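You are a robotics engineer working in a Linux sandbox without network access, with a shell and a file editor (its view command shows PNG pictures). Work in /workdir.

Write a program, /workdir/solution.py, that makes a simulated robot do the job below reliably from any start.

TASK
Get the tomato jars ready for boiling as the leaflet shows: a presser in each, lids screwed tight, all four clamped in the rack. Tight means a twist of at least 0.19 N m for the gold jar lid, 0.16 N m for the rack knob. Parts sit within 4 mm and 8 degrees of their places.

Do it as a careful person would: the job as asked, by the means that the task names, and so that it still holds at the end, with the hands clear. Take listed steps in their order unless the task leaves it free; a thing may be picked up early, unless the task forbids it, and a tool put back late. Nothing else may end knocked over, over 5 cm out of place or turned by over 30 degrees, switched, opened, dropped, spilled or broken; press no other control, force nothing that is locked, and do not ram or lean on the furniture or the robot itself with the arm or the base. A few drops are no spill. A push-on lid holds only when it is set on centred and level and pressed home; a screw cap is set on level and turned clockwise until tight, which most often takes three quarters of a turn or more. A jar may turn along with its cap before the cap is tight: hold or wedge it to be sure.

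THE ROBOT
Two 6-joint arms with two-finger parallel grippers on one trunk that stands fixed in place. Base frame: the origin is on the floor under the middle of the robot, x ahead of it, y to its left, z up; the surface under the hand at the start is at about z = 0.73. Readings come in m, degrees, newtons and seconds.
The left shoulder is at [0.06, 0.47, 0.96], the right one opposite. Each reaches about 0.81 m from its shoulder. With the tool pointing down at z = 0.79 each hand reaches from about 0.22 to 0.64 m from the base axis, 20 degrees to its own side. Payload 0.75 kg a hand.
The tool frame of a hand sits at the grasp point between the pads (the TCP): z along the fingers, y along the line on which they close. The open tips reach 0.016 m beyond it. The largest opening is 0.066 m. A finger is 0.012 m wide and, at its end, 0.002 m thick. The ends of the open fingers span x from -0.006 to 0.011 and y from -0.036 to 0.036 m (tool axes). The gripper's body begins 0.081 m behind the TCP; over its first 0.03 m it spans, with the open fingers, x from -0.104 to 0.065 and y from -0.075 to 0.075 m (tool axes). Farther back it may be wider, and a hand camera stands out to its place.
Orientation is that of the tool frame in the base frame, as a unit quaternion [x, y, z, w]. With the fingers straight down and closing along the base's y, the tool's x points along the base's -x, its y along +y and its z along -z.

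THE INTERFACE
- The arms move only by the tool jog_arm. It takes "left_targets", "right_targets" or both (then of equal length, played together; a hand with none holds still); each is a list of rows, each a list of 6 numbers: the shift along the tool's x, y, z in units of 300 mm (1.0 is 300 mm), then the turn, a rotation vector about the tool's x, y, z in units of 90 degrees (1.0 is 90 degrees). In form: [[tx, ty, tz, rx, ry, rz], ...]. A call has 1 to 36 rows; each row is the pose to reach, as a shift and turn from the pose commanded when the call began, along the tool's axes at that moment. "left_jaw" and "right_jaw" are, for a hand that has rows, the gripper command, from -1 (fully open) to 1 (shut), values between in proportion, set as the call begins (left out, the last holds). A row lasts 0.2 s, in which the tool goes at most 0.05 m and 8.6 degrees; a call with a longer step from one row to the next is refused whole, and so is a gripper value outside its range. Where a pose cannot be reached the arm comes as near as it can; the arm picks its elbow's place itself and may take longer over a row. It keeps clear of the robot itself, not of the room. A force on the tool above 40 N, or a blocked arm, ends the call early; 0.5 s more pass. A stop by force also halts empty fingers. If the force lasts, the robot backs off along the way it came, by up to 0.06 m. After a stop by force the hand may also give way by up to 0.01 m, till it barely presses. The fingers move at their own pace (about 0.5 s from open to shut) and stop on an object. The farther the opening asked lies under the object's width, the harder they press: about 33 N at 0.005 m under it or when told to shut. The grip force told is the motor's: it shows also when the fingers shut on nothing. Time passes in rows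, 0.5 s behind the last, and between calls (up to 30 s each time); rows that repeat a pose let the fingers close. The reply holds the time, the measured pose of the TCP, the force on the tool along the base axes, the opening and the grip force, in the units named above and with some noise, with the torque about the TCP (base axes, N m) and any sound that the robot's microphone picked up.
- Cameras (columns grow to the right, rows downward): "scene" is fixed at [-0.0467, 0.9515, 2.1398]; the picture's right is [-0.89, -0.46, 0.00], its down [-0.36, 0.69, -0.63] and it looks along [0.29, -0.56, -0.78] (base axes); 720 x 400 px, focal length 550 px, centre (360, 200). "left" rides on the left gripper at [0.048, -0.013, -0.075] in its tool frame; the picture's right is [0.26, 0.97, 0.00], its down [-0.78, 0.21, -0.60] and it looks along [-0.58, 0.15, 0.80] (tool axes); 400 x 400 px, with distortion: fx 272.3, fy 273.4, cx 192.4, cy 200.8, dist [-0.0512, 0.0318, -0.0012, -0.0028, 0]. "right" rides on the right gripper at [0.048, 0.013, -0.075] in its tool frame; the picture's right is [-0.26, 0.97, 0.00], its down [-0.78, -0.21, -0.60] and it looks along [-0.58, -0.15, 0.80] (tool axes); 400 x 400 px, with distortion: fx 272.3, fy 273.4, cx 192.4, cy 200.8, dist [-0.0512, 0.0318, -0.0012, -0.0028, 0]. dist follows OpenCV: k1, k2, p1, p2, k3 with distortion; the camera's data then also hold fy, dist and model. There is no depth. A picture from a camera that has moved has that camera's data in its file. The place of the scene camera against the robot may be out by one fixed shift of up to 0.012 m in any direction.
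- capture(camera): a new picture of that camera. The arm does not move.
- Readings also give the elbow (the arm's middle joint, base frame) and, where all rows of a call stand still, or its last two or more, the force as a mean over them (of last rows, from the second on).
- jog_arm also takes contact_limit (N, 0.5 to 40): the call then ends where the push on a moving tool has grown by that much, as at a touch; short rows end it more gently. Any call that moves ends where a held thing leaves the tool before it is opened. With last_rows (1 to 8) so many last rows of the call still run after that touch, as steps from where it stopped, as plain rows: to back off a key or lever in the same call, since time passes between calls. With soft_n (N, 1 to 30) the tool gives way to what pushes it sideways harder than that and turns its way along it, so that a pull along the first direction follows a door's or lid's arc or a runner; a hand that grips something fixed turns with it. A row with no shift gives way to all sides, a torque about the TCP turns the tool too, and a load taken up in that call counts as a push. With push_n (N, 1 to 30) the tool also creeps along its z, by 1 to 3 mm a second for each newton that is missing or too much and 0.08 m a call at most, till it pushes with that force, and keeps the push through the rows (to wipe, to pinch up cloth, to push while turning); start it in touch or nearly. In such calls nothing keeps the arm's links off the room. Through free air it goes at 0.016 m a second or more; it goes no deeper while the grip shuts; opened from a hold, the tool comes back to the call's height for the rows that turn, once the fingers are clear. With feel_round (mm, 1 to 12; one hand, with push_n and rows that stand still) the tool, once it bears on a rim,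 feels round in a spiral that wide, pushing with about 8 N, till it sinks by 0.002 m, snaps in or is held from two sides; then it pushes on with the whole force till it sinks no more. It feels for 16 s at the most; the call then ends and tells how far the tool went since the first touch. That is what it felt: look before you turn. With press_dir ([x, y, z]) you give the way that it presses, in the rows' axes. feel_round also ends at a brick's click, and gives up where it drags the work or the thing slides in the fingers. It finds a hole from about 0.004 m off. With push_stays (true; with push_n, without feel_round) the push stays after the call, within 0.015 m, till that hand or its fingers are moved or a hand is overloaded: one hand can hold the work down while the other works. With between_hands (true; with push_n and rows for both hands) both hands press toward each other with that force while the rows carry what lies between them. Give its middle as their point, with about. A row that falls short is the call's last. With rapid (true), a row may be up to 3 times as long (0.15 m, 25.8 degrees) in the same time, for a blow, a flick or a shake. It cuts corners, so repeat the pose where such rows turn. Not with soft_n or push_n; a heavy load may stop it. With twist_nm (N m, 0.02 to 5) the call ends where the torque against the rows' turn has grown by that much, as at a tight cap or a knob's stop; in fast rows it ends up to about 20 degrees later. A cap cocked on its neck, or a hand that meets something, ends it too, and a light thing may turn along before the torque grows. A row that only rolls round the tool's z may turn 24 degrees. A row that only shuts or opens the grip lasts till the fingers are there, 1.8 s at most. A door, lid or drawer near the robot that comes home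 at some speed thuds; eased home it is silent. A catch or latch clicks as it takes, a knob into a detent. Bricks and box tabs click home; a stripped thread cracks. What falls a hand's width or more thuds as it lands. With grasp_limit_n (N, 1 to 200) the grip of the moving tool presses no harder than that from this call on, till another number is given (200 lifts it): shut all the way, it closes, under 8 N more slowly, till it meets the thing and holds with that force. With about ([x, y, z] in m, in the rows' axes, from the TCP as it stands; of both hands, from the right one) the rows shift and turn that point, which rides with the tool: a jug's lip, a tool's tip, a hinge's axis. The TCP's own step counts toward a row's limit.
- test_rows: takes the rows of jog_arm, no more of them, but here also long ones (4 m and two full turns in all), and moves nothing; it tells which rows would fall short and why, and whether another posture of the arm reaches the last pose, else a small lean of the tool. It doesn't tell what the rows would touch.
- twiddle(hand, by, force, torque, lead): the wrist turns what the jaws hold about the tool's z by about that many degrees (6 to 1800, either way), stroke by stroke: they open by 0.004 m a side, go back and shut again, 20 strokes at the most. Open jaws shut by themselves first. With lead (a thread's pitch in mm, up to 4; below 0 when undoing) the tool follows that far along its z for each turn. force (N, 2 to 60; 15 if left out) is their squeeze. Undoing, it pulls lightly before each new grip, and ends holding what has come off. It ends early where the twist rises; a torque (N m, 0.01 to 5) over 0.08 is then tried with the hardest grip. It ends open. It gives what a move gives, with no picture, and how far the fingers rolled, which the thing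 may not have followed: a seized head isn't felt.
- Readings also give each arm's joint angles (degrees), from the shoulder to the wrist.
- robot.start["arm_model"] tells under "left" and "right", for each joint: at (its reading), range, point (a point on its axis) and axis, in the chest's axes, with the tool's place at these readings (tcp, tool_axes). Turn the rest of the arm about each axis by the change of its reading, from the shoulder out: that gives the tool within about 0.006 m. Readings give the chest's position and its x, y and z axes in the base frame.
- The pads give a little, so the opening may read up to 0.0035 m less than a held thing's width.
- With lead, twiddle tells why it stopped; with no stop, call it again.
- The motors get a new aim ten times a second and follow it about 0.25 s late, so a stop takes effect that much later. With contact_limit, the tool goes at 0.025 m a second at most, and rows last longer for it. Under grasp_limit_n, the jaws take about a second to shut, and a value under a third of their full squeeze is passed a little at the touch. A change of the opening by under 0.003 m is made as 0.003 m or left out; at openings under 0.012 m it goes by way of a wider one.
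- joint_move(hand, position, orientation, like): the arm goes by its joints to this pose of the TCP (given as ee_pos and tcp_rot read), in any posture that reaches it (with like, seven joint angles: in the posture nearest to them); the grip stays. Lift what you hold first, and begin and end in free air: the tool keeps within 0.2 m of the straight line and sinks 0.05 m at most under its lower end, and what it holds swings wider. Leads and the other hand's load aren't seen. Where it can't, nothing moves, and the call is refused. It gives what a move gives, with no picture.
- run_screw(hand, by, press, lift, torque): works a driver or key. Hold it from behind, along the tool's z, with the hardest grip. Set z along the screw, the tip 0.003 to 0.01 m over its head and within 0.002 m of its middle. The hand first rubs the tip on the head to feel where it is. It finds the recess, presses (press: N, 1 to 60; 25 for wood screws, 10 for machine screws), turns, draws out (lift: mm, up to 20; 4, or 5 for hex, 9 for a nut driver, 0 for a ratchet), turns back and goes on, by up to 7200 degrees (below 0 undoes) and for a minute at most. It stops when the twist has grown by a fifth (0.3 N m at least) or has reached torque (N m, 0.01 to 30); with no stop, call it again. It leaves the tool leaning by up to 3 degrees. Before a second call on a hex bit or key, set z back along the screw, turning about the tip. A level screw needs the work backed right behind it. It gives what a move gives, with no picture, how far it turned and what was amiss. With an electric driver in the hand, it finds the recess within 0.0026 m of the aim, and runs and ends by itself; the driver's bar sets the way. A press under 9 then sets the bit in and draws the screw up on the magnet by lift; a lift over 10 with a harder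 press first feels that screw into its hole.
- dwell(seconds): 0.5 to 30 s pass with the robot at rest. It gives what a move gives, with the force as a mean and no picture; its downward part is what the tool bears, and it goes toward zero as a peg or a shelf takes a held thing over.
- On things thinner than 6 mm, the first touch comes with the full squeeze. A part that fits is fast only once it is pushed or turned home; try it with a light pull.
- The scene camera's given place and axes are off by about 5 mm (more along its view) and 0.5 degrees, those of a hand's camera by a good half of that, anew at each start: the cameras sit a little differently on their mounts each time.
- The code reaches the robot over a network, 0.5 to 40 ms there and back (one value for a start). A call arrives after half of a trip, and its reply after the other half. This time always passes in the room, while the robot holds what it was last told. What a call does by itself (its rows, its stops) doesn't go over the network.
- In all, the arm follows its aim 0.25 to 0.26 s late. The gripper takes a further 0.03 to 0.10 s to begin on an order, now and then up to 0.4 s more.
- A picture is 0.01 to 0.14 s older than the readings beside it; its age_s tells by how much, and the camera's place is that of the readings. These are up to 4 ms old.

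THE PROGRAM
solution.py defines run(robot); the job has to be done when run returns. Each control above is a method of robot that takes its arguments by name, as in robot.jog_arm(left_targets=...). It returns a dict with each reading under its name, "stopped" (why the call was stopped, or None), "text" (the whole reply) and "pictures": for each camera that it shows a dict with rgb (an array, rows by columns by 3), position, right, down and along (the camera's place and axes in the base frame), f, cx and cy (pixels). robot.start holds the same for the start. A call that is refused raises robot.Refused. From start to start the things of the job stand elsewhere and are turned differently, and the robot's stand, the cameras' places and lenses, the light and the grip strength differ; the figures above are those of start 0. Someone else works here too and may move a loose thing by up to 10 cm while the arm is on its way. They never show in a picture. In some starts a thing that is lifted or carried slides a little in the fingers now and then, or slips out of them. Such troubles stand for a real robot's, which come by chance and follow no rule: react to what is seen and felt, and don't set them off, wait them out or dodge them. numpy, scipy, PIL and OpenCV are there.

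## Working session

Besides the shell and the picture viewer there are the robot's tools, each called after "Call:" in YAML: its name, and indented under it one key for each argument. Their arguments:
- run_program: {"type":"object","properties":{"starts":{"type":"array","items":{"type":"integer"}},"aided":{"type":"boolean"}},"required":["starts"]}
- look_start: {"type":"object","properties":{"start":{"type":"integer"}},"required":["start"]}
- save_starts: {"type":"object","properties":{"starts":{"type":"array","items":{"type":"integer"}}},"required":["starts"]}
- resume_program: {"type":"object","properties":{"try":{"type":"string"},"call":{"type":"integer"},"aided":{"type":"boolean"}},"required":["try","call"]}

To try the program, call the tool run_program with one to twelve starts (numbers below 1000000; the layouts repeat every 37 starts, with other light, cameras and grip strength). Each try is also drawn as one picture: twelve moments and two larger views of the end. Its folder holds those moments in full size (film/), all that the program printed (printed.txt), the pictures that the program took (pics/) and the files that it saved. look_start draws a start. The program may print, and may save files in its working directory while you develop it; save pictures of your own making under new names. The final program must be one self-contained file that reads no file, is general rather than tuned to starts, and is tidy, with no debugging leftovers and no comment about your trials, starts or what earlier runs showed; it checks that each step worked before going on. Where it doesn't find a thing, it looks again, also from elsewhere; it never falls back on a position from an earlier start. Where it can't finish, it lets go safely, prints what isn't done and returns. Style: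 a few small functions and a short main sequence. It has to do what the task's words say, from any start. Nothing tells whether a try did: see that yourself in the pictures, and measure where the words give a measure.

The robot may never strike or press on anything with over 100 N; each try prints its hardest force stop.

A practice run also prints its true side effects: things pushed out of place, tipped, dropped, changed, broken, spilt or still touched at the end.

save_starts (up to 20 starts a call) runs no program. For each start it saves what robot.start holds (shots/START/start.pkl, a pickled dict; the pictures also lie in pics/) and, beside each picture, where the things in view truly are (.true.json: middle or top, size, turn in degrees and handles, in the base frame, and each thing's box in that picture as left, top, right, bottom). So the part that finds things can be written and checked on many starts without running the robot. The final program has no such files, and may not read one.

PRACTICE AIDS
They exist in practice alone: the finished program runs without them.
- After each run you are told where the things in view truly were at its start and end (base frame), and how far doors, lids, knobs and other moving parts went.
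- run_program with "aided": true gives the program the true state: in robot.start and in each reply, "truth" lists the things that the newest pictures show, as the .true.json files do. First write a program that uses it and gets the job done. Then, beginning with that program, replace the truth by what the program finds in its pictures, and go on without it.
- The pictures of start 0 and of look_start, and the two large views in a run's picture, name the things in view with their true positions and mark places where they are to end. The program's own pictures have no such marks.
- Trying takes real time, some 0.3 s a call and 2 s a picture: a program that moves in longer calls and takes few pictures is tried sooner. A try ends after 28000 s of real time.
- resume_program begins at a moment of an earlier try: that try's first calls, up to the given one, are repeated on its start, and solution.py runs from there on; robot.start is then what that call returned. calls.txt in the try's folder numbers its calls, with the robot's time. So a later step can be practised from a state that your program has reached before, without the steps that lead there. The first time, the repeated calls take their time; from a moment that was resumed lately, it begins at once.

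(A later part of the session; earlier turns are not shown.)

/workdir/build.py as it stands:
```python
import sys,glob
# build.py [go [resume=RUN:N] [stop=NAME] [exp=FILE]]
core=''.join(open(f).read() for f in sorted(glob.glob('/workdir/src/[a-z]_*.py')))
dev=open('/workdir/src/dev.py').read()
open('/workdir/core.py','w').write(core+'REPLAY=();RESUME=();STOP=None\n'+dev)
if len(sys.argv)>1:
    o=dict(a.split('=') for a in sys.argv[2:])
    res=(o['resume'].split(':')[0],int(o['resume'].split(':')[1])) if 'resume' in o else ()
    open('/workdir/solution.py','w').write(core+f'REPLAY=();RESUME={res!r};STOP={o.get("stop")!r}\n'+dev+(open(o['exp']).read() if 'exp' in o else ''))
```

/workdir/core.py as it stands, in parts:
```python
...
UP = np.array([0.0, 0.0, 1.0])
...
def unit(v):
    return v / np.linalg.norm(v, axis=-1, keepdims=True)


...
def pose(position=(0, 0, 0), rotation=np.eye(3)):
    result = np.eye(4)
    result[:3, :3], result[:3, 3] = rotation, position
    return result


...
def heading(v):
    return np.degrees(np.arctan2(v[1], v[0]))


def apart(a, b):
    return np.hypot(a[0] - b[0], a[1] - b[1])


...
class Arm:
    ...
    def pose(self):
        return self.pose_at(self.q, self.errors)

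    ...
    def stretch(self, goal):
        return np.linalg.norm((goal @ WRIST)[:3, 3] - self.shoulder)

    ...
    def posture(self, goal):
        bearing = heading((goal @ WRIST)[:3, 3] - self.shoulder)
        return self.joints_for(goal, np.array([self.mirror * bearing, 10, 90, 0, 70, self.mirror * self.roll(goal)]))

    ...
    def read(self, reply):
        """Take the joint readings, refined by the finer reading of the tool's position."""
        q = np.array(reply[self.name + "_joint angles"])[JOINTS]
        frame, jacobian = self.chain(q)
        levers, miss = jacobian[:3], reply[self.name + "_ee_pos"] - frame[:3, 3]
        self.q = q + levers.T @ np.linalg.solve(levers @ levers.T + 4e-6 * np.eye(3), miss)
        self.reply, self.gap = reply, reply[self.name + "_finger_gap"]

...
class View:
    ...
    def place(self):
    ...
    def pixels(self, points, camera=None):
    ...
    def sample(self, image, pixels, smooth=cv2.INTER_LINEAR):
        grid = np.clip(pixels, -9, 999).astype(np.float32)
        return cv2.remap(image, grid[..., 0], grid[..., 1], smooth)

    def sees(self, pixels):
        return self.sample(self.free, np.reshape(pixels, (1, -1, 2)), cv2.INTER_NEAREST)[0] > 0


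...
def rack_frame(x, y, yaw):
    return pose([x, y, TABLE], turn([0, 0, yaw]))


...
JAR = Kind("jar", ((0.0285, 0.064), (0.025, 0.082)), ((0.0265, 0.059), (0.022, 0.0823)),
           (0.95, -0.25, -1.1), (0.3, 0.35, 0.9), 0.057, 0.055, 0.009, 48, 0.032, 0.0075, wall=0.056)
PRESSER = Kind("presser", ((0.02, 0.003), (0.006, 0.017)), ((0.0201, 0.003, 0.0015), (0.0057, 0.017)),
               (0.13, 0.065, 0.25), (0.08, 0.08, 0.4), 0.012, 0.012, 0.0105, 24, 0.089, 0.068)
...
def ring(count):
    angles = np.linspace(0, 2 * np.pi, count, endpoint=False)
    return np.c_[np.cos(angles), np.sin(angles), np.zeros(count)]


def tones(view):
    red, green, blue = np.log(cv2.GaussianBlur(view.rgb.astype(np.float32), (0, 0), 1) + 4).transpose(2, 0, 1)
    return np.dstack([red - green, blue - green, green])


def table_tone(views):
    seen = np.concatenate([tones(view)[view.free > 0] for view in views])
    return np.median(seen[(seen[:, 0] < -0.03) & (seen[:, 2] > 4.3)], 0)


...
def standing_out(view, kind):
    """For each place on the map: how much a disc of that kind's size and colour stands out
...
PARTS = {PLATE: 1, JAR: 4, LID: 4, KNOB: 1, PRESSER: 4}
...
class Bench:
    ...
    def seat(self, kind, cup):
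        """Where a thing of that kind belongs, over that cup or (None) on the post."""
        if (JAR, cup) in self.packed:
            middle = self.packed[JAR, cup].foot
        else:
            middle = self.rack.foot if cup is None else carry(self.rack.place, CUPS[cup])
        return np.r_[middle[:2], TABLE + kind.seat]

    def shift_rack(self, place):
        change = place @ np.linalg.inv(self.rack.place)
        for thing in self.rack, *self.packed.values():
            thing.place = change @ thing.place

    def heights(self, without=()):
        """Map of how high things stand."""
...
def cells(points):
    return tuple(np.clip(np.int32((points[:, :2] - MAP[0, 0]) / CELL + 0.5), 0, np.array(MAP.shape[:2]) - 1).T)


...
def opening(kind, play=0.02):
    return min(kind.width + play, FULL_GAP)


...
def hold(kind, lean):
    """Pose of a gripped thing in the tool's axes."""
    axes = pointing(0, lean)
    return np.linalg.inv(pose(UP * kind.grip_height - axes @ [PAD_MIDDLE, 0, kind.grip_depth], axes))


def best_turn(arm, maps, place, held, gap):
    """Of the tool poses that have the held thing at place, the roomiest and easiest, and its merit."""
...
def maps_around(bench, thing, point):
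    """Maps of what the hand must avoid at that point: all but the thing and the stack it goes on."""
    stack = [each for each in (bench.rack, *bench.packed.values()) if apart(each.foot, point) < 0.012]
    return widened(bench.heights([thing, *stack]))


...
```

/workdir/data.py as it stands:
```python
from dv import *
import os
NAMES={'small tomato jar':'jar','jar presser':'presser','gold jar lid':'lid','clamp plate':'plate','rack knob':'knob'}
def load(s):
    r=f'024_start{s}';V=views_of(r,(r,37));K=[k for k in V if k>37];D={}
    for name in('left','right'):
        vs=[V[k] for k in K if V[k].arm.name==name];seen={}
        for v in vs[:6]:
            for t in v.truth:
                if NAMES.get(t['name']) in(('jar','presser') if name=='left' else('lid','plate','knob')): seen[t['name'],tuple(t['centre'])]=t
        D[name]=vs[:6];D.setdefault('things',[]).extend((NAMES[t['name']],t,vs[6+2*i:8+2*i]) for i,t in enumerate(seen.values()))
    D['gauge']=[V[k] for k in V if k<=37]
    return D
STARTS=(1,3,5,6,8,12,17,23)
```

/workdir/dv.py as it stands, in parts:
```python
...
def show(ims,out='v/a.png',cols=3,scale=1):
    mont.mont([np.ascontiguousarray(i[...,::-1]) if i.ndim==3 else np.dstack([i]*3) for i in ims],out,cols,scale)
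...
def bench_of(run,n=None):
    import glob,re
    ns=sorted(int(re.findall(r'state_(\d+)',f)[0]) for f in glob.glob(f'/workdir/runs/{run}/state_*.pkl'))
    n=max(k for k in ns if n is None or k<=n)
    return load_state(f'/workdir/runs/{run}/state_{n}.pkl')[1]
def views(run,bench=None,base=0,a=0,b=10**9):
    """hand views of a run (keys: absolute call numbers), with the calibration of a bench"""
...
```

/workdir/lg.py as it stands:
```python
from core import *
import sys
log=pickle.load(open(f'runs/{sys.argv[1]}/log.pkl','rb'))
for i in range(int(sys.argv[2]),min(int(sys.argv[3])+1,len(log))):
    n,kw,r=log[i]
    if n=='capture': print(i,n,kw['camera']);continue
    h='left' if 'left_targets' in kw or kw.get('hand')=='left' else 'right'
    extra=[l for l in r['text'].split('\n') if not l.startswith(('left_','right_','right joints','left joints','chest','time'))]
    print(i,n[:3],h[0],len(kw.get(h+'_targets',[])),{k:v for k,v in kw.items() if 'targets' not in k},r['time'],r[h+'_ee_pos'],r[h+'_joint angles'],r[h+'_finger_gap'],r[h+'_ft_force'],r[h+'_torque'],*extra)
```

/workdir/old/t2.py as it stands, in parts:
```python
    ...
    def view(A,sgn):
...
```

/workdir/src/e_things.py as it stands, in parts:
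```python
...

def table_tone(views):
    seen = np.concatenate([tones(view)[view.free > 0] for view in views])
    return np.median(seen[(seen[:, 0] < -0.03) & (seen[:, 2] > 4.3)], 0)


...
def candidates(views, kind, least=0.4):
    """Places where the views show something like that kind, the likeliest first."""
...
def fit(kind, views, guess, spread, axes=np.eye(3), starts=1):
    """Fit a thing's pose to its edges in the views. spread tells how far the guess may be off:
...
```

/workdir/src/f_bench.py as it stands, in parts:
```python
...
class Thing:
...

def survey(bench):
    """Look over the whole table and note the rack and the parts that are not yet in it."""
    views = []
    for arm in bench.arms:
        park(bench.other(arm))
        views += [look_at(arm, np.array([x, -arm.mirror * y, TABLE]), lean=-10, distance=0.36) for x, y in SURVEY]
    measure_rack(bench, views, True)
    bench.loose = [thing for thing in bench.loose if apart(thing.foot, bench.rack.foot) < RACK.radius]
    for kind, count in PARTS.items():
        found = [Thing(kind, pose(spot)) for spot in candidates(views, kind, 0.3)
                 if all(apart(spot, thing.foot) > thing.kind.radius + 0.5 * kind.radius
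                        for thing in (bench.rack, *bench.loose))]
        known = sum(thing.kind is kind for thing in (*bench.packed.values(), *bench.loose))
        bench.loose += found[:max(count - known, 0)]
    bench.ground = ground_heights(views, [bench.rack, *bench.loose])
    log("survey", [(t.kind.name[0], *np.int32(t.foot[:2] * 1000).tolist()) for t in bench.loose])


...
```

View /workdir/v/a.png

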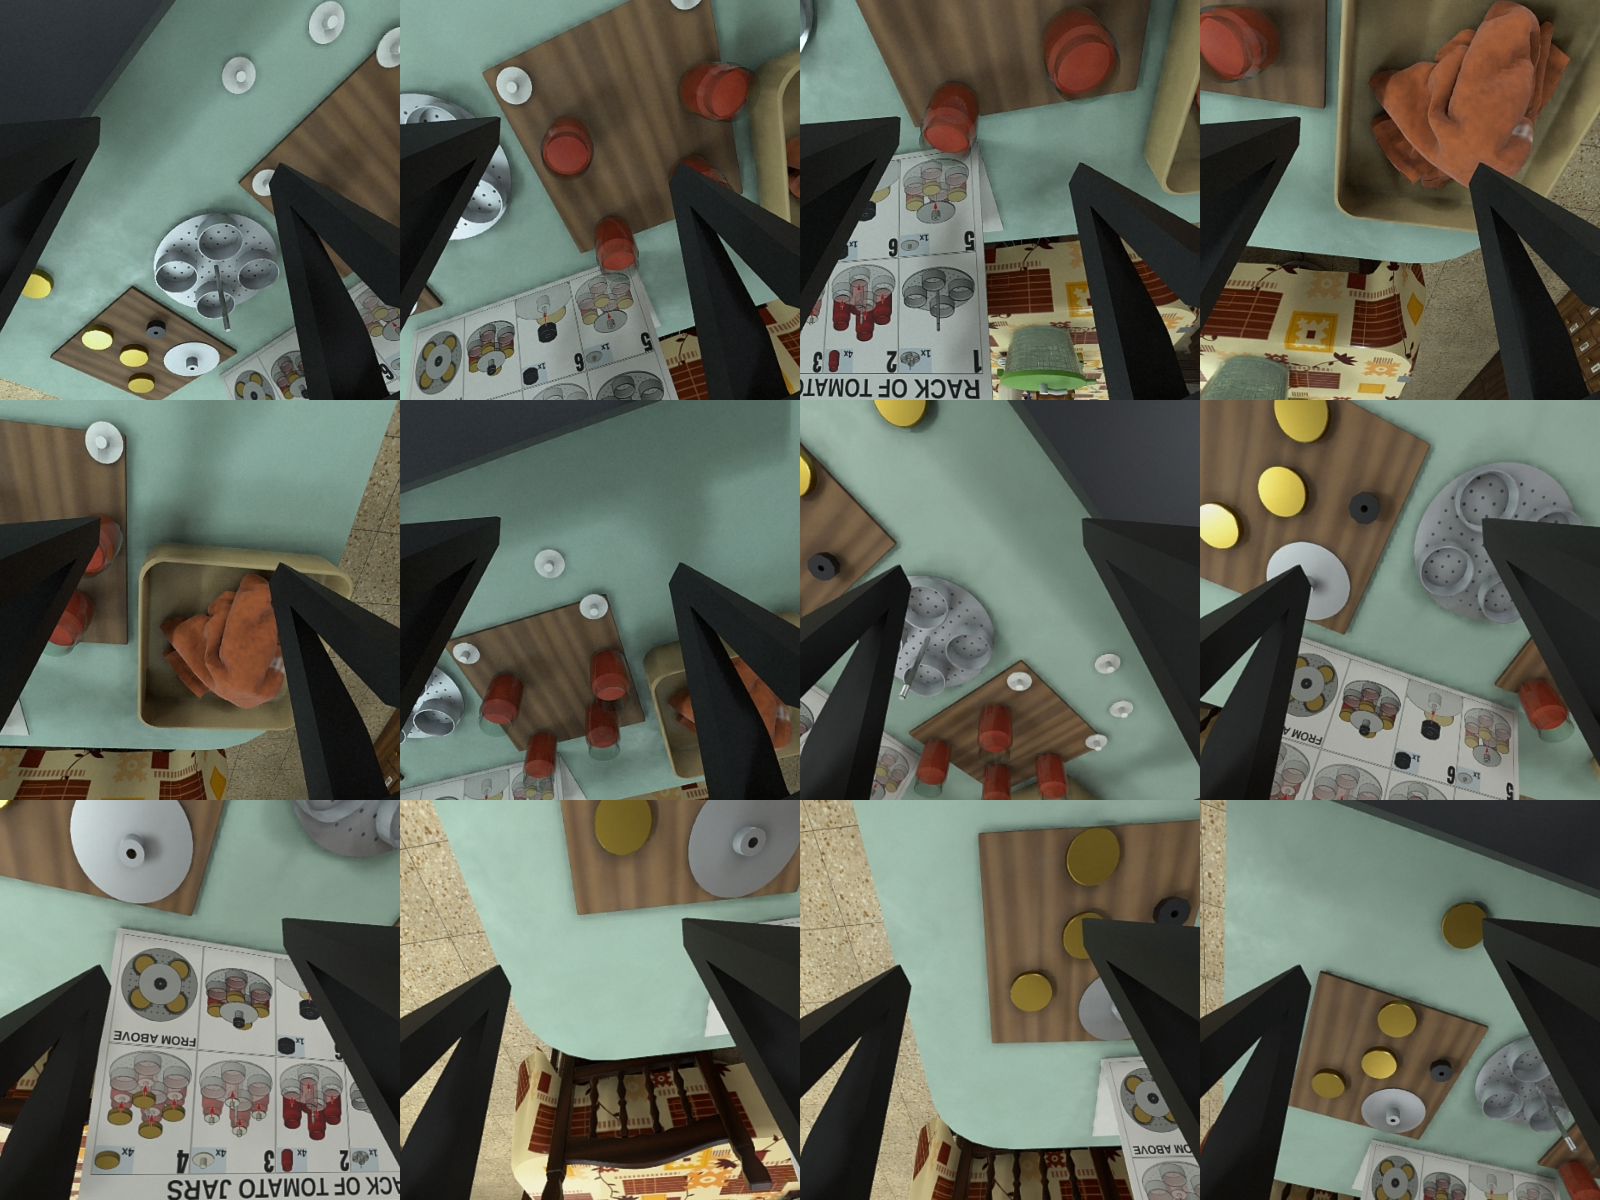

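```bash
cd /workdir && cat > t37.py <<'E'
from dv import *
b=bench_of('025_start0');V=list(views('025_start0',b,0,38).values())
for a in b.arms: print(a.table_tone)
for p in [(0.404,0.112,0.741),(0.311,0.287,0.733),(0.388,0.323,0.741),(0.278,0.18,0.733)]:
    for v in V:
        px=v.pixels(np.array(p)+0.013*ring(12))
        if v.sees(px).all():
            t=v.sample(tones(v),px[None])[0]-v.arm.table_tone
            sc,w=standing_out(v,PRESSER);c=cells(np.array([p]))
            print(p,v.n,np.median(t,0),sc[c],w[c])
E
python t37.py
```

```text
[-0.11 -0.03  5.  ]
[-0.15 -0.08  5.  ]
(0.404, 0.112, 0.741) 41 [0.03 0.01 0.22] [0.13] [1.]
(0.404, 0.112, 0.741) 49 [0.04 0.02 0.17] [0.12] [0.36]
(0.404, 0.112, 0.741) 52 [0.13 0.05 0.23] [0.95] [0.71]
(0.311, 0.287, 0.733) 39 [0.03 0.02 0.27] [0.11] [0.43]
(0.311, 0.287, 0.733) 49 [0.03 0.02 0.18] [0.1] [1.]
(0.311, 0.287, 0.733) 52 [0.12 0.05 0.2 ] [0.74] [0.35]
(0.388, 0.323, 0.741) 47 [0.04 0.01 0.28] [0.13] [1.]
(0.388, 0.323, 0.741) 49 [0.04 0.01 0.18] [0.11] [1.]
(0.388, 0.323, 0.741) 52 [0.13 0.04 0.13] [0.79] [0.21]
(0.278, 0.18, 0.733) 39 [0.03 0.02 0.15] [0.11] [1.]
(0.278, 0.18, 0.733) 52 [0.12 0.05 0.22] [0.86] [0.67]
```

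```bash
cd /workdir && cat > t38.py <<'E'
from data import *
def tt(views):
    seen = np.concatenate([tones(view)[view.free > 0] for view in views])
    seen = seen[seen[:, 2] > 4.3]
    return np.median(seen[seen[:, 0] < np.percentile(seen[:, 0], 8) + 0.05], 0)
sets=[(s,load(s)['gauge']) for s in STARTS]+[(0,list(views('025_start0',None,0,0,37).values()))]
for s,G in sets:
    o=[]
    for a in('left','right'):
        v=[x for x in G if x.arm.name==a][1:8];o+=[np.round(table_tone(v),3).tolist(),np.round(tt(v),3).tolist()]
    print(s,*[np.array(x) for x in o])
E
python t38.py
```

```text
1 [-0.12 -0.13  5.05] [-0.12 -0.13  5.05] [-0.12 -0.15  5.15] [-0.12 -0.15  5.16]
3 [-0.13 -0.12  5.03] [-0.13 -0.12  5.05] [-0.13 -0.09  5.03] [-0.13 -0.09  5.05]
5 [-0.11 -0.11  5.02] [-0.11 -0.11  5.02] [-0.13 -0.13  5.08] [-0.13 -0.13  5.09]
6 [-0.14 -0.08  5.11] [-0.14 -0.08  5.12] [-0.1  -0.1   5.05] [-0.1  -0.1   5.05]
8 [-0.14 -0.11  4.95] [-0.15 -0.12  4.97] [-0.11 -0.14  5.04] [-0.11 -0.14  5.05]
12 [-0.08 -0.14  5.11] [-0.08 -0.14  5.11] [-0.13 -0.11  5.11] [-0.13 -0.11  5.12]
17 [-0.1  -0.15  5.18] [-0.1  -0.15  5.18] [-0.11 -0.1   5.24] [-0.11 -0.1   5.26]
23 [-0.08 -0.17  5.26] [-0.08 -0.17  5.26] [-0.12 -0.12  5.2 ] [-0.13 -0.12  5.21]
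0 [-0.11 -0.03  5.  ] [-0.21 -0.08  5.02] [-0.15 -0.09  5.  ] [-0.16 -0.09  5.06]
```

```bash
cd /workdir && python - <<'E'
import re
p='src/e_things.py';s=open(p).read()
s=s.replace('''    return np.median(seen[(seen[:, 0] < -0.03) & (seen[:, 2] > 4.3)], 0)''','''    seen = seen[seen[:, 2] > 4.3]
    return np.median(seen[seen[:, 0] < np.percentile(seen[:, 0], 8) + 0.05], 0)''')
s=s.replace('''def table_tone(views):
''','''def table_tone(views):
    """The colour of the table, which is the greenest thing in the views."""
''')
open(p,'w').write(s)
E
python build.py; cat > t39.py <<'E'
from data import *
NAMES['clamp plate']='clamp plate'
sets=[]
for s in STARTS:
    D=load(s);sets.append((s,D['left']+D['right'],D['gauge']))
sets.append((0,list(views('025_start0',None,0,38).values()),list(views('025_start0',None,0,0,37).values())))
for s,V,G in sets:
    for a in('left','right'):
        for v in V:
            if v.arm.name==a: v.arm.table_tone=table_tone([x for x in G if x.arm.name==a][1:8]);break
    T={(t['name'],tuple(t['centre'])) for v in V for t in v.truth}
    rack=[c for n,c in T if n=='boiling rack'][0]
    out=[]
    for kind,count in PARTS.items():
        good=[];bad=[]
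        for i,spot in enumerate(candidates(V,kind,0.3)[:count+6]):
            if apart(spot,rack)<0.1: continue
            vs=[v for v in V if v.sees(v.pixels(spot+UP*kind.rings[0][1]+kind.radius*ring(8))).mean()>0.7 and unit(v.camera[:3,3]-spot)[2]>0.6]
            p,sup=fit(kind,vs,pose(spot),(4,4,4,6,6),starts=4) if vs else (pose(),0)
            ok=any(NAMES.get(n)==kind.name and apart(c,spot)<0.025 for n,c in T)
            (good if ok else bad).append((i,round(float(sup),2)))
        out.append(f'{kind.name[0]} {len(good)} rank<={max(g[0] for g in good)} min {min(g[1] for g in good)} bad {max([b[1] for b in bad],default=0)}')
    print(s,' | '.join(out))
E
python t39.py
```

```text
1 c 1 rank<=0 min 0.94 bad 0.43 | j 4 rank<=3 min 0.74 bad 0 | l 4 rank<=3 min 0.86 bad 0 | k 1 rank<=0 min 0.87 bad 0.37 | p 4 rank<=3 min 0.94 bad 0.55
3 c 1 rank<=0 min 0.97 bad 0.47 | j 4 rank<=3 min 0.75 bad 0 | l 4 rank<=3 min 0.89 bad 0 | k 1 rank<=0 min 0.9 bad 0.37 | p 4 rank<=3 min 0.94 bad 0.61
5 c 1 rank<=0 min 0.95 bad 0 | j 4 rank<=3 min 0.78 bad 0 | l 4 rank<=3 min 0.91 bad 0 | k 1 rank<=0 min 0.96 bad 0 | p 4 rank<=3 min 0.78 bad 0.46
6 c 1 rank<=0 min 0.99 bad 0.48 | j 4 rank<=3 min 0.78 bad 0 | l 4 rank<=3 min 0.91 bad 0 | k 1 rank<=0 min 0.9 bad 0.42 | p 4 rank<=3 min 0.87 bad 0.55
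8 c 1 rank<=0 min 0.96 bad 0.47 | j 4 rank<=3 min 0.74 bad 0 | l 4 rank<=3 min 0.92 bad 0 | k 1 rank<=0 min 0.94 bad 0 | p 4 rank<=3 min 0.91 bad 0.54
12 c 1 rank<=0 min 0.98 bad 0.47 | j 4 rank<=3 min 0.66 bad 0 | l 4 rank<=3 min 0.93 bad 0 | k 1 rank<=0 min 0.91 bad 0.38 | p 4 rank<=3 min 0.99 bad 0.61
17 c 1 rank<=0 min 0.96 bad 0.54 | j 4 rank<=3 min 0.78 bad 0 | l 4 rank<=3 min 0.95 bad 0 | k 1 rank<=0 min 0.94 bad 0 | p 4 rank<=3 min 0.91 bad 0.5
23 c 1 rank<=0 min 0.95 bad 0.42 | j 4 rank<=3 min 0.74 bad 0 | l 4 rank<=3 min 0.87 bad 0 | k 1 rank<=0 min 0.89 bad 0.5 | p 4 rank<=3 min 0.96 bad 0.56
0 c 1 rank<=0 min 0.93 bad 0.47 | j 4 rank<=3 min 0.77 bad 0 | l 4 rank<=3 min 0.93 bad 0 | k 1 rank<=0 min 0.94 bad 0.17 | p 4 rank<=3 min 0.81 bad 0.5
```

```bash
cd /workdir && python - <<'E'
p='src/f_bench.py';s=open(p).read()
old=s[s.index("    for kind, count in PARTS.items():\n        found"):s.index("    bench.ground = ground_heights")]
new='''    for kind, count in PARTS.items():
        known = sum(thing.kind is kind for thing in (*bench.packed.values(), *bench.loose))
        bench.loose += find(views, kind, [bench.rack, *bench.loose])[:count - known]
'''
s=s.replace(old,new)
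s=s.replace('''def survey(bench):''','''def find(views, kind, known):
    """Things of that kind that the views show beside the known things, the surest first."""
    found = []
    for spot in candidates(views, kind, 0.3)[:16]:
        rim = spot + UP * kind.rings[0][1] + kind.radius * ring(8)
        showing = [view for view in views if view.sees(view.pixels(rim)).mean() > 0.6
                   and unit(view.camera[:3, 3] - spot)[2] > 0.55]
        if showing and all(apart(spot, thing.foot) > thing.kind.radius + kind.radius / 2 for thing in known):
            found.append(fit(kind, showing, pose(spot), (4, 4, 4, 6, 6), starts=4))
    return [Thing(kind, place) for place, support in sorted(found, key=lambda each: -each[1]) if support > 0.55]


def survey(bench):''')
open(p,'w').write(s)
E
python build.py go stop="jar 4"
```

```text
(no output)
```

Call:
run_program:
  starts: [0]
  aided: true

```text
start 0: the program ran to its end; ended at 510 s after 253 calls; force stops 0; side effects: none; picture: runs/026_start0/film.png
truly, at the start (base frame, m): boiling rack middle [0.456, -0.041, 0.794], turned -93.0 degrees; small tomato jar middle [0.481, 0.145, 0.779], turned -45.0 degrees; jar presser middle [0.402, 0.113, 0.746], turned -90.0 degrees; small tomato jar middle [0.591, 0.274, 0.779], turned 78.0 degrees; jar presser middle [0.309, 0.285, 0.738], turned 3.0 degrees; small tomato jar middle [0.634, 0.146, 0.779], turned 171.0 degrees; jar presser middle [0.386, 0.323, 0.746], turned -42.0 degrees; small tomato jar middle [0.488, 0.314, 0.779], turned -77.0 degrees; jar presser middle [0.275, 0.18, 0.738], turned -7.0 degrees; clamp plate middle [0.595, -0.251, 0.748], turned -92.0 degrees; gold jar lid middle [0.403, -0.304, 0.744], turned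 41.0 degrees; gold jar lid middle [0.252, -0.263, 0.736], turned 178.0 degrees; gold jar lid middle [0.56, -0.375, 0.744], turned 90.0 degrees; gold jar lid middle [0.489, -0.306, 0.744], turned -92.0 degrees; rack knob middle [0.468, -0.21, 0.748], turned -93.0 degrees; tomato jar board middle [0.515, 0.215, 0.734], turned -90.0 degrees
truly, at the end (base frame, m): boiling rack middle [0.321, -0.002, 0.794], turned -94.0 degrees; small tomato jar middle [0.37, 0.039, 0.778], turned -11.0 degrees; jar presser middle [0.402, 0.113, 0.746], turned -90.0 degrees; small tomato jar middle [0.273, -0.045, 0.778], turned 94.0 degrees; jar presser middle [0.309, 0.285, 0.738], turned 3.0 degrees; small tomato jar middle [0.279, 0.046, 0.778], turned 130.0 degrees; jar presser middle [0.386, 0.323, 0.746], turned -42.0 degrees; small tomato jar middle [0.364, -0.051, 0.778], turned 171.0 degrees; jar presser middle [0.275, 0.18, 0.738], turned -7.0 degrees; clamp plate middle [0.595, -0.251, 0.748], turned -92.0 degrees; gold jar lid middle [0.403, -0.304, 0.744], turned 41.0 degrees; gold jar lid middle [0.252, -0.263, 0.736], turned 178.0 degrees; gold jar lid middle [0.56, -0.375, 0.744], turned 90.0 degrees; gold jar lid middle [0.489, -0.306, 0.744], turned -92.0 degrees; rack knob middle [0.468, -0.21, 0.748], turned -93.0 degrees; jar lid board middle [0.514, -0.302, 0.734], turned -92.0 degrees
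66 rack [457.96 -42.57] 0.73
66   plan (np.float64(18.40164939535401), 12)
68 rack [457.66 -43.05] 0.6
72   gripped 7.4 [ 2.62 -0.23  5.39]
84 rack [322.71  -4.22] 0.73
89 rack [322.86  -3.57] 0.76
93   fit jar [491.95 311.99 737.48] 0.2 0.83
93   plan (np.float64(4.781415738134795), 48)
100   fit jar [492.7  312.03 738.17] 0.1 0.66
104   gripped 55.8 [ 3.79 -0.34  8.51]
112   held [-2.86  0.7   1.21 -0.62 -3.91 -0.  ] 0.66
114   held [ 5.27  0.03  1.99  0.09  2.76 -0.  ] 0.6
115   watch [-0.77 -1.12  0.14] 0.74
120   over [ 0.91  0.09 27.25]
122   down [ 0.5   0.45 -2.49] [-13.0, 13.3, 2.6]
128 rack [322.96  -3.58] 0.71
128   fit jar [364.87 -52.13 737.03] 1.1 0.72
128 done jar 1 133s
128 == pack ['jar', 1]
132   fit jar [499.39 118.62 745.89] 19.3 0.14
Trouble: a jar is no longer where it was
159 rack [322.9   -3.73] 0.83
159 survey [('c', 596, -252), ('j', 634, 144), ('j', 594, 271), ('j', 480, 78), ('l', 491, -307), ('l', 562, -377), ('l', 404, -305), ('l', 253, -265), ('k', 470, -211), ('p', 404, 111), ('p', 277, 179), ('p', 390, 322), ('p', 312, 284)]
159 == pack ['jar', 1]
164 rack [322.81  -3.57] 0.71
168   fit jar [594.84 271.45 737.72] 0.3 0.82
168   plan (np.float64(17.906481465254124), 8)
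175   fit jar [594.36 271.75 737.77] 0.6 0.88
178   gripped 55.4 [2.7  0.06 9.13]
182   held [ 0.93  0.   -0.32  0.06  0.26 -0.  ] 0.71
183   watch [-0.77 -1.14  0.09] 0.76
185   over [ 0.15  0.12 28.1 ]
187   down [ 0.22 -0.68  0.05] [0.9, -1.9, 4.7]
193 rack [322.86  -3.51] 0.65
193   fit jar [274.18 -45.16 737.34] 1.0 0.83
193 done jar 2 119s
193 == pack ['jar', 2]
197   fit jar [474.73  87.58 742.42] 23.9 0.61
197   plan (np.float64(16.242123869129998), 28)
200   fit jar [471.73  87.72 743.58] 24.6 0.6
205   gripped 55.8 [ 5.97  0.23 10.11]
209   held [-2.96  0.33  4.81 -0.66 -0.24 -0.  ] 0.65
210   watch [-0.82 -1.05  0.14] 0.78
212   over [ 0.53 -0.3  27.31]
214   down [ 0.69 -2.13 -0.29] [2.2, -1.3, 4.4]
220 rack [322.95  -3.55] 0.6
220   fit jar [371.17  38.43 737.09] 0.8 0.78
220 done jar 3 44s
220 == pack ['jar', 3]
224   fit jar [636.7  143.67 737.36] 0.6 0.84
224   plan (np.float64(15.230861652452745), 36)
229   fit jar [636.5  143.55 737.48] 0.7 0.78
232   gripped 56.2 [ 4.73 -0.37 10.31]
237   held [-1.67  0.93  0.38 -1.   -2.42 -0.  ] 0.6
238   watch [-0.79 -1.21  0.15] 0.75
244   over [ 0.37  0.95 27.17]
246   down [ 1.14 -0.79  1.01] [-0.5, 1.2, 6.5]
252 rack [322.8   -3.45] 0.6
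252   fit jar [280.52  45.07 737.04] 0.4 0.85
252 done jar 4 57s
```

```bash
cd /workdir && cat > tr.py <<'E'
# tr.py RUN : changes of true positions seen in the log
from core import *
import sys
log=pickle.load(open(f'runs/{sys.argv[1]}/log.pkl','rb'));base=int(sys.argv[2]) if len(sys.argv)>2 else 0
seen={}
for i,(n,k,r) in enumerate(log):
    if not r.get('pictures'): continue
    for t in r.get('truth',[]):
        c=np.array(t['centre']);L=seen.setdefault(t['name'],[])
        if not any(np.linalg.norm(c-p)<0.002 for p in L):
            L.append(c)
            if i>0 and (len(sys.argv)<4 or sys.argv[3] in t['name']): print(i+base,t['name'],c*1000,t['yaw'])
E
python tr.py 026_start0 0 jar; python lg.py 026_start0 93 112 | cut -c1-260
```

```text
22 jar lid board [ 514. -302.  734.] -92.0
56 tomato jar leaflet [787. -54. 863.] -90.0
112 small tomato jar [472.  73. 778.] 18.0
112 small tomato jar [364. -52. 816.] 171.0
114 small tomato jar [363. -51. 814.] 171.0
126 small tomato jar [364. -51. 778.] 171.0
182 small tomato jar [272. -47. 817.] 95.0
191 small tomato jar [273. -45. 778.] 94.0
209 small tomato jar [371.  35. 817.] -11.0
218 small tomato jar [370.  39. 778.] -11.0
237 small tomato jar [279.  46. 817.] 131.0
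250 small tomato jar [279.  46. 778.] 130.0
93 capture left
94 jog l 27 {} 190.6 [0.4874, 0.3138, 0.8422] [21.0, 16.4, 0.0, 123.5, -33.4, 3.9, 33.8] 0.066 [8.1, -3.6, -4.3] [0.1, 0.13, 0.02] left hand out of reach, approached as far as the arm can: row 20 (row 20: the arm can't take that pose from this posture; short b
95 jog l 8 {} 191.9 [0.492, 0.3157, 0.8473] [20.8, 16.0, 0.0, 124.0, -72.3, 2.8, 73.7] 0.066 [7.3, -2.8, -5.0] [0.04, -0.01, -0.06] left hand out of reach, approached as far as the arm can: row 3 (row 3: the arm can't take that pose from this posture; short by
96 jog l 7 {} 193.9 [0.4899, 0.3205, 0.853] [21.2, 15.6, 0.0, 130.7, -163.3, 16.0, 170.0] 0.066 [6.7, 0.0, -3.6] [-0.07, 0.14, -0.02]
97 jog l 3 {} 195.0 [0.4899, 0.3219, 0.8458] [20.9, 16.6, 0.0, 130.3, -163.6, 15.5, 169.4] 0.066 [-8.4, 1.3, 2.8] [-0.06, -0.1, 0.11]
98 jog l 4 {} 196.4 [0.491, 0.3219, 0.8521] [21.1, 15.7, 0.0, 130.3, -161.7, 15.4, 167.9] 0.066 [1.3, 0.2, -7.6] [-0.07, -0.13, 0.02]
99 jog l 3 {} 197.5 [0.4907, 0.3217, 0.8475] [21.1, 16.5, 0.0, 130.3, -162.4, 15.9, 168.9] 0.066 [-5.0, 2.6, 5.0] [0.02, 0.15, -0.07]
100 capture left
101 jog l 6 {'left_jaw': -1.0} 199.3 [0.4914, 0.3196, 0.8364] [21.1, 18.7, 0.0, 130.3, -165.9, 18.1, 172.3] 0.066 [-5.2, 2.3, 4.3] [0.1, 0.15, 0.0]
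102 jog l 4 {} 200.7 [0.491, 0.3206, 0.8356] [20.9, 18.7, 0.0, 130.3, -166.5, 17.7, 172.9] 0.066 [-5.3, -0.5, 1.7] [0.01, -0.02, 0.0]
103 jog l 9 {} 203.0 [0.4911, 0.3205, 0.8037] [21.1, 24.8, 0.0, 130.2, -168.5, 23.8, 175.6] 0.066 [-3.8, 1.3, 4.7] [0.07, 0.18, -0.01]
104 jog l 3 {'left_jaw': 1.0} 204.4 [0.4915, 0.3202, 0.8038] [21.3, 24.9, 0.0, 130.1, -167.9, 24.2, 175.2] 0.0558 [-3.9, 3.5, 2.9] [-0.21, 0.06, 0.0]
105 jog l 11 {} 207.2 [0.4897, 0.3228, 0.9117] [21.1, 5.8, 0.0, 128.1, -110.4, 5.4, 116.6] 0.0558 [0.4, -2.7, -4.3] [0.0, -0.02, 0.07]
106 jog l 36 {} 212.2 [0.4902, 0.2646, 0.9118] [25.7, 9.0, 0.0, 123.4, -150.1, 0.8, 120.8] 0.0558 [-7.7, 1.5, 0.1] [-0.02, -0.09, 0.06] left hand out of reach, approached as far as the arm can: row 22 (row 22: joint 4 at its end (1 is at the shoulder); short b
107 jog l 36 {} 213.3 [0.4973, 0.2554, 0.9164] [26.3, 10.0, 0.0, 121.7, -162.8, 1.4, 123.6] 0.0558 [-8.7, 2.6, -0.5] [-0.04, -0.19, 0.02] left hand out of reach, approached as far as the arm can: row 3 (row 3: joint 4 at its end (1 is at the shoulder); short b
108 jog l 36 {} 221.1 [0.5042, 0.2744, 0.848] [35.7, 23.3, 0.0, 116.2, -85.9, 30.2, -74.2] 0.0558 [-6.3, 6.4, 0.9] [-0.21, 0.17, 0.04]
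109 jog l 7 {} 223.2 [0.5043, 0.2743, 0.8471] [36.0, 23.7, 0.0, 115.9, -85.7, 31.1, -77.8] 0.0558 [-5.5, 4.5, -0.1] [0.05, 0.07, 0.12]
110 jog l 31 {} 229.9 [0.3707, -0.0425, 0.916] [44.2, 51.5, 0.0, 48.8, 50.2, 79.6, -92.0] 0.0558 [-13.4, 14.9, -1.2] [0.02, -0.21, 0.0]
111 jog l 8 {} 232.1 [0.3705, -0.046, 0.8461] [44.4, 56.8, 0.0, 52.5, 52.6, 73.1, -99.4] 0.0558 [2.1, -0.1, 0.6] [0.13, 0.02, -0.03]
112 capture left
```

View /workdir/runs/026_start0/film.png

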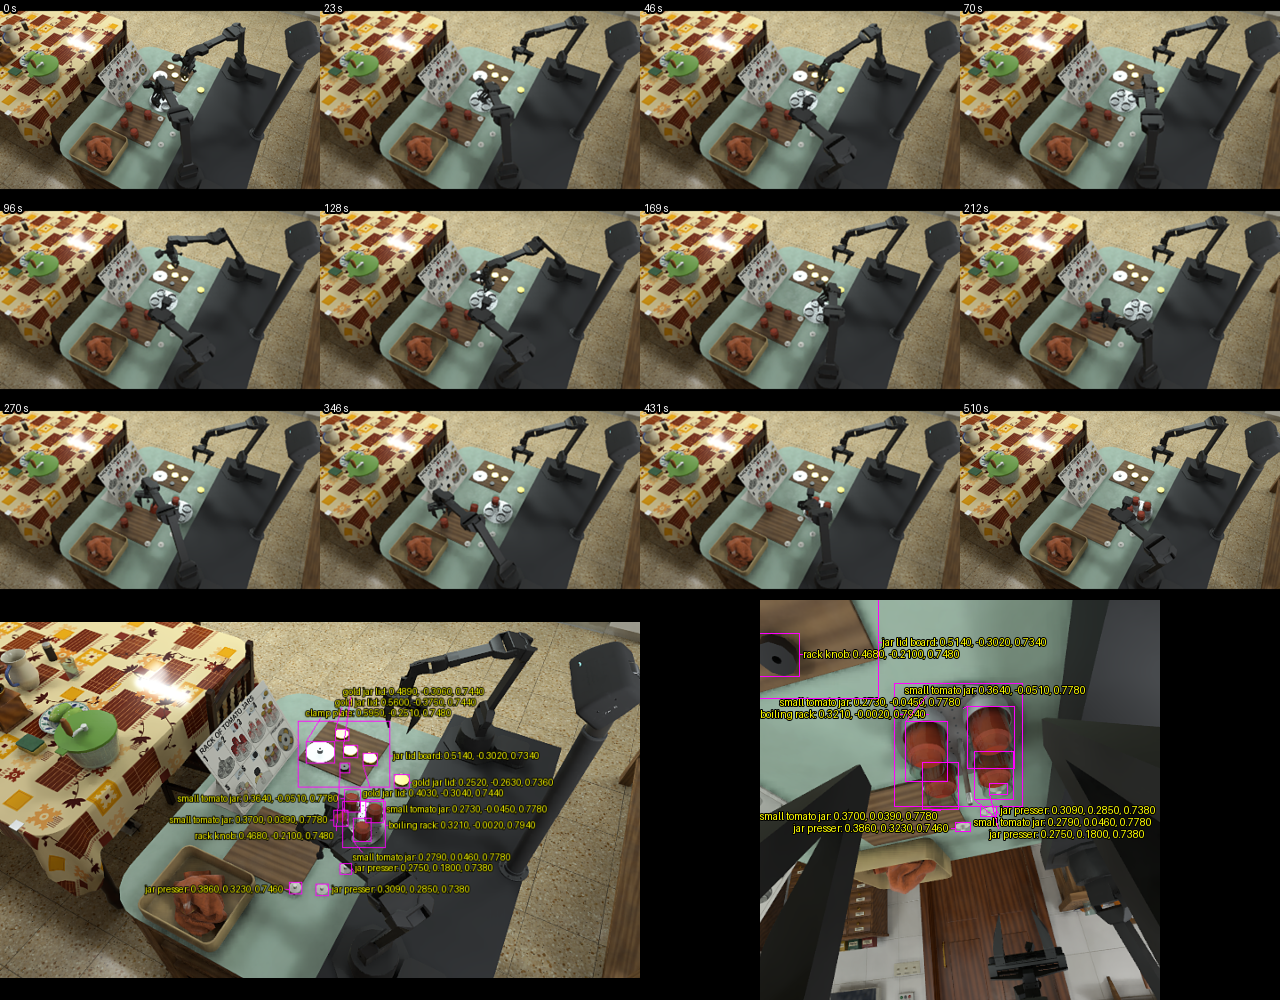

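```bash
cd /workdir && cat > t40.py <<'E'
from dv import *
b=bench_of('026_start0',62);arm=b.arms[0]
b.shift_rack(rack_frame(0.3229,-0.0036,heading(b.rack.place[:3,0])))
print(heading(b.rack.place[:3,0]),arm.limits.tolist())
th=min([t for t in b.loose if t.kind is JAR],key=lambda t:apart(t.foot,(0.49,0.31)))
target=b.seat(JAR,0);print(target)
t0=time.time()
ends=[(maps_around(b,th,p[:3,3]),p,opening(JAR,play)) for p,play in((th.place,0.02),(pose(target),0.007))]
for lean in range(0,49,4):
    o=[best_turn(arm,m,p,hold(JAR,lean),g) for m,p,g in ends]
    print(lean,[(round(m,1),arm.posture(t).round(0).tolist(),round(arm.stretch(t),3)) if t is not None else None for m,t in o])
print(time.time()-t0)
H=b.heights();show([cv2.applyColorMap(np.uint8(np.sqrt((H[::-1,::-1]-0.729)/0.13)*255),cv2.COLORMAP_JET)[...,::-1]],cols=1,scale=2)
E
python t40.py
```

```text
-3.1818506839288103 [[-175.0, 175.0], [-104.0, 70.0], [2.0, 178.0], [-175.0, 175.0], [-105.0, 126.0], [-175.0, 175.0]]
[ 0.37 -0.05  0.74]
0 [(np.float64(9.9), [19.0, 34.0, 91.0, 2.0, 56.0, 3.0], np.float64(0.466)), None]
4 [(np.float64(9.9), [19.0, 32.0, 96.0, 2.0, 50.0, 4.0], np.float64(0.452)), None]
8 [(np.float64(9.9), [19.0, 30.0, 100.0, 2.0, 44.0, 4.0], np.float64(0.437)), None]
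12 [(np.float64(9.9), [19.0, 28.0, 103.0, 2.0, 38.0, 4.0], np.float64(0.422)), (np.float64(-inf), [58.0, 54.0, 53.0, 5.0, 62.0, -14.0], np.float64(0.567))]
16 [(np.float64(9.9), [19.0, 26.0, 107.0, 1.0, 32.0, 5.0], np.float64(0.408)), (np.float64(-inf), [55.0, 53.0, 55.0, 14.0, 61.0, -44.0], np.float64(0.563))]
20 [(np.float64(9.9), [20.0, 25.0, 111.0, 0.0, 25.0, 6.0], np.float64(0.394)), (np.float64(-inf), [53.0, 55.0, 53.0, 21.0, 64.0, -65.0], np.float64(0.567))]
24 [(np.float64(9.9), [20.0, 24.0, 114.0, -1.0, 19.0, 8.0], np.float64(0.38)), (np.float64(-inf), [66.0, 56.0, 52.0, -23.0, 65.0, 76.0], np.float64(0.569))]
28 [(np.float64(9.9), [20.0, 23.0, 117.0, -5.0, 13.0, 11.0], np.float64(0.366)), (np.float64(-inf), [67.0, 55.0, 55.0, -28.0, 63.0, 80.0], np.float64(0.563))]
32 [(np.float64(9.9), [20.0, 23.0, 121.0, -17.0, 6.0, 23.0], np.float64(0.353)), (np.float64(-inf), [68.0, 54.0, 58.0, -33.0, 61.0, 85.0], np.float64(0.558))]
36 [(np.float64(9.9), [17.0, 23.0, 123.0, 113.0, 6.0, -116.0], np.float64(0.341)), (np.float64(-inf), [69.0, 54.0, 60.0, -38.0, 60.0, 89.0], np.float64(0.554))]
40 [(np.float64(9.9), [17.0, 23.0, 126.0, 153.0, 11.0, -155.0], np.float64(0.33)), (np.float64(-inf), [71.0, 54.0, 61.0, -43.0, 60.0, 94.0], np.float64(0.55))]
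44 [(np.float64(9.9), [17.0, 24.0, 128.0, 163.0, 17.0, -166.0], np.float64(0.319)), (np.float64(-4.3), [45.0, 60.0, 52.0, 49.0, 70.0, -100.0], np.float64(0.569))]
48 [(np.float64(9.9), [17.0, 25.0, 130.0, 167.0, 24.0, -170.0], np.float64(0.309)), (np.float64(0.9), [44.0, 61.0, 52.0, 53.0, 71.0, -103.0], np.float64(0.568))]
0.7455098628997803
```

View /workdir/v/a.png

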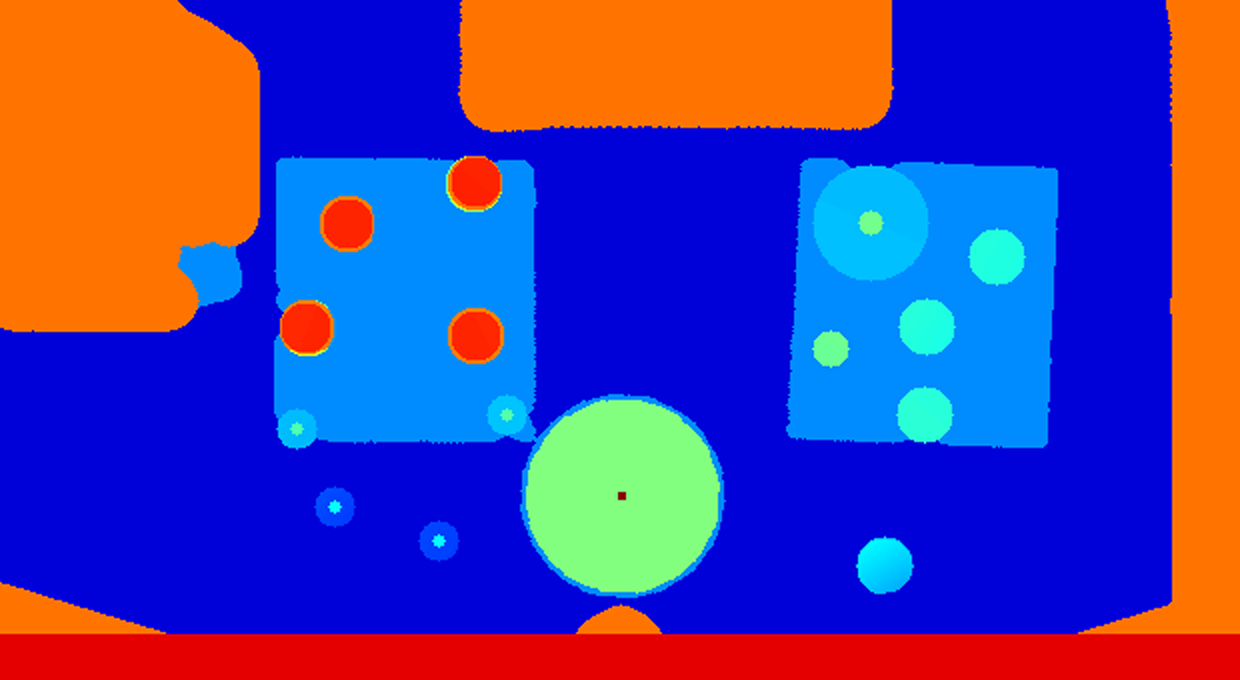

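```bash
cd /workdir && ls shots/1 shots/1/pics && python -c "
import json;d=json.load(open('shots/1/pics/000_scene.true.json'));print(type(d));L=d if isinstance(d,list) else list(d.values())[0]
for t in L[:3]+L[-4:]: print(t)
import glob
for s in range(27):
    d=json.load(open(f'shots/{s}/pics/000_scene.true.json'));L=d if isinstance(d,list) else list(d.values())[0]
    print(s,len(L),[(t['centre'][:2],t['yaw']) for t in L if t['name']=='boiling rack'],end='; ')
"
```

```text
shots/1:
pics
start.pkl

shots/1/pics:
000_left.json
000_left.png
000_left.true.json
000_right.json
000_right.png
000_right.true.json
000_scene.json
000_scene.png
000_scene.true.json
<class 'dict'>Traceback (most recent call last):
  File "<string>", line 3, in <module>
    for t in L[:3]+L[-4:]: print(t)
             ~^^^^
TypeError: 'float' object is not subscriptable
```

```bash
cd /workdir && python -c "
import json;d=json.load(open('shots/1/pics/000_scene.true.json'));print(list(d));k=[k for k in d if isinstance(d[k],list)][0]
L=d[k]
for t in L[:2]: print(t)
print([t['name'] for t in L])
for s in range(27):
    L=json.load(open(f'shots/{s}/pics/000_scene.true.json'))[k]
    print(s,len(L),*[(t['centre'][:2],t['yaw']) for t in L if t['name']=='boiling rack'],end='; ')
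"
```

```text
['time_s', 'things']
{'name': 'boiling rack', 'centre': [0.517, -0.003, 0.794], 'size': [0.204, 0.204, 0.127], 'yaw': -92.0, 'tilt': 0, 'foot_top_z': [0.73, 0.857], 'box': [308, 150, 388, 218]}
{'name': 'small tomato jar', 'centre': [0.525, 0.18, 0.779], 'size': [0.057, 0.057, 0.082], 'yaw': -90.0, 'tilt': 0, 'foot_top_z': [0.738, 0.82], 'box': [309, 211, 336, 251]}
['boiling rack', 'small tomato jar', 'jar presser', 'small tomato jar', 'jar presser', 'small tomato jar', 'jar presser', 'small tomato jar', 'jar presser', 'clamp plate', 'gold jar lid', 'gold jar lid', 'gold jar lid', 'gold jar lid', 'rack knob', 'tomato jar board']
0 16 ([0.456, -0.041], -93.0); 1 16 ([0.517, -0.003], -92.0); 2 16 ([0.53, -0.045], -90.0); 3 16 ([0.462, 0.016], -1.0); 4 16 ([0.446, -0.037], -90.0); 5 15 ([0.51, -0.093], -92.0); 6 16 ([0.441, -0.101], -92.0); 7 16 ([0.42, -0.098], 180.0); 8 15 ([0.533, -0.042], -90.0); 9 16 ([0.48, 0.105], -90.0); 10 16 ([0.475, -0.041], -89.0); 11 16 ([0.464, -0.052], -93.0); 12 16 ([0.48, 0.005], -90.0); 13 16 ([0.48, 0.005], -90.0); 14 16 ([0.53, -0.045], -90.0); 15 16 ([0.488, 0.003], -88.0); 16 16 ([0.527, -0.095], -96.0); 17 16 ([0.487, 0.004], -95.0); 18 16 ([0.48, -0.095], -90.0); 19 16 ([0.48, 0.005], -90.0); 20 16 ([0.433, -0.091], -92.0); 21 16 ([0.491, 0.015], -90.0); 22 16 ([0.516, -0.097], -90.0); 23 16 ([0.542, 0.004], 0.0); 24 16 ([0.468, 0.007], -90.0); 25 16 ([0.476, -0.004], -91.0); 26 16 ([0.486, -0.044], -84.0); 
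```

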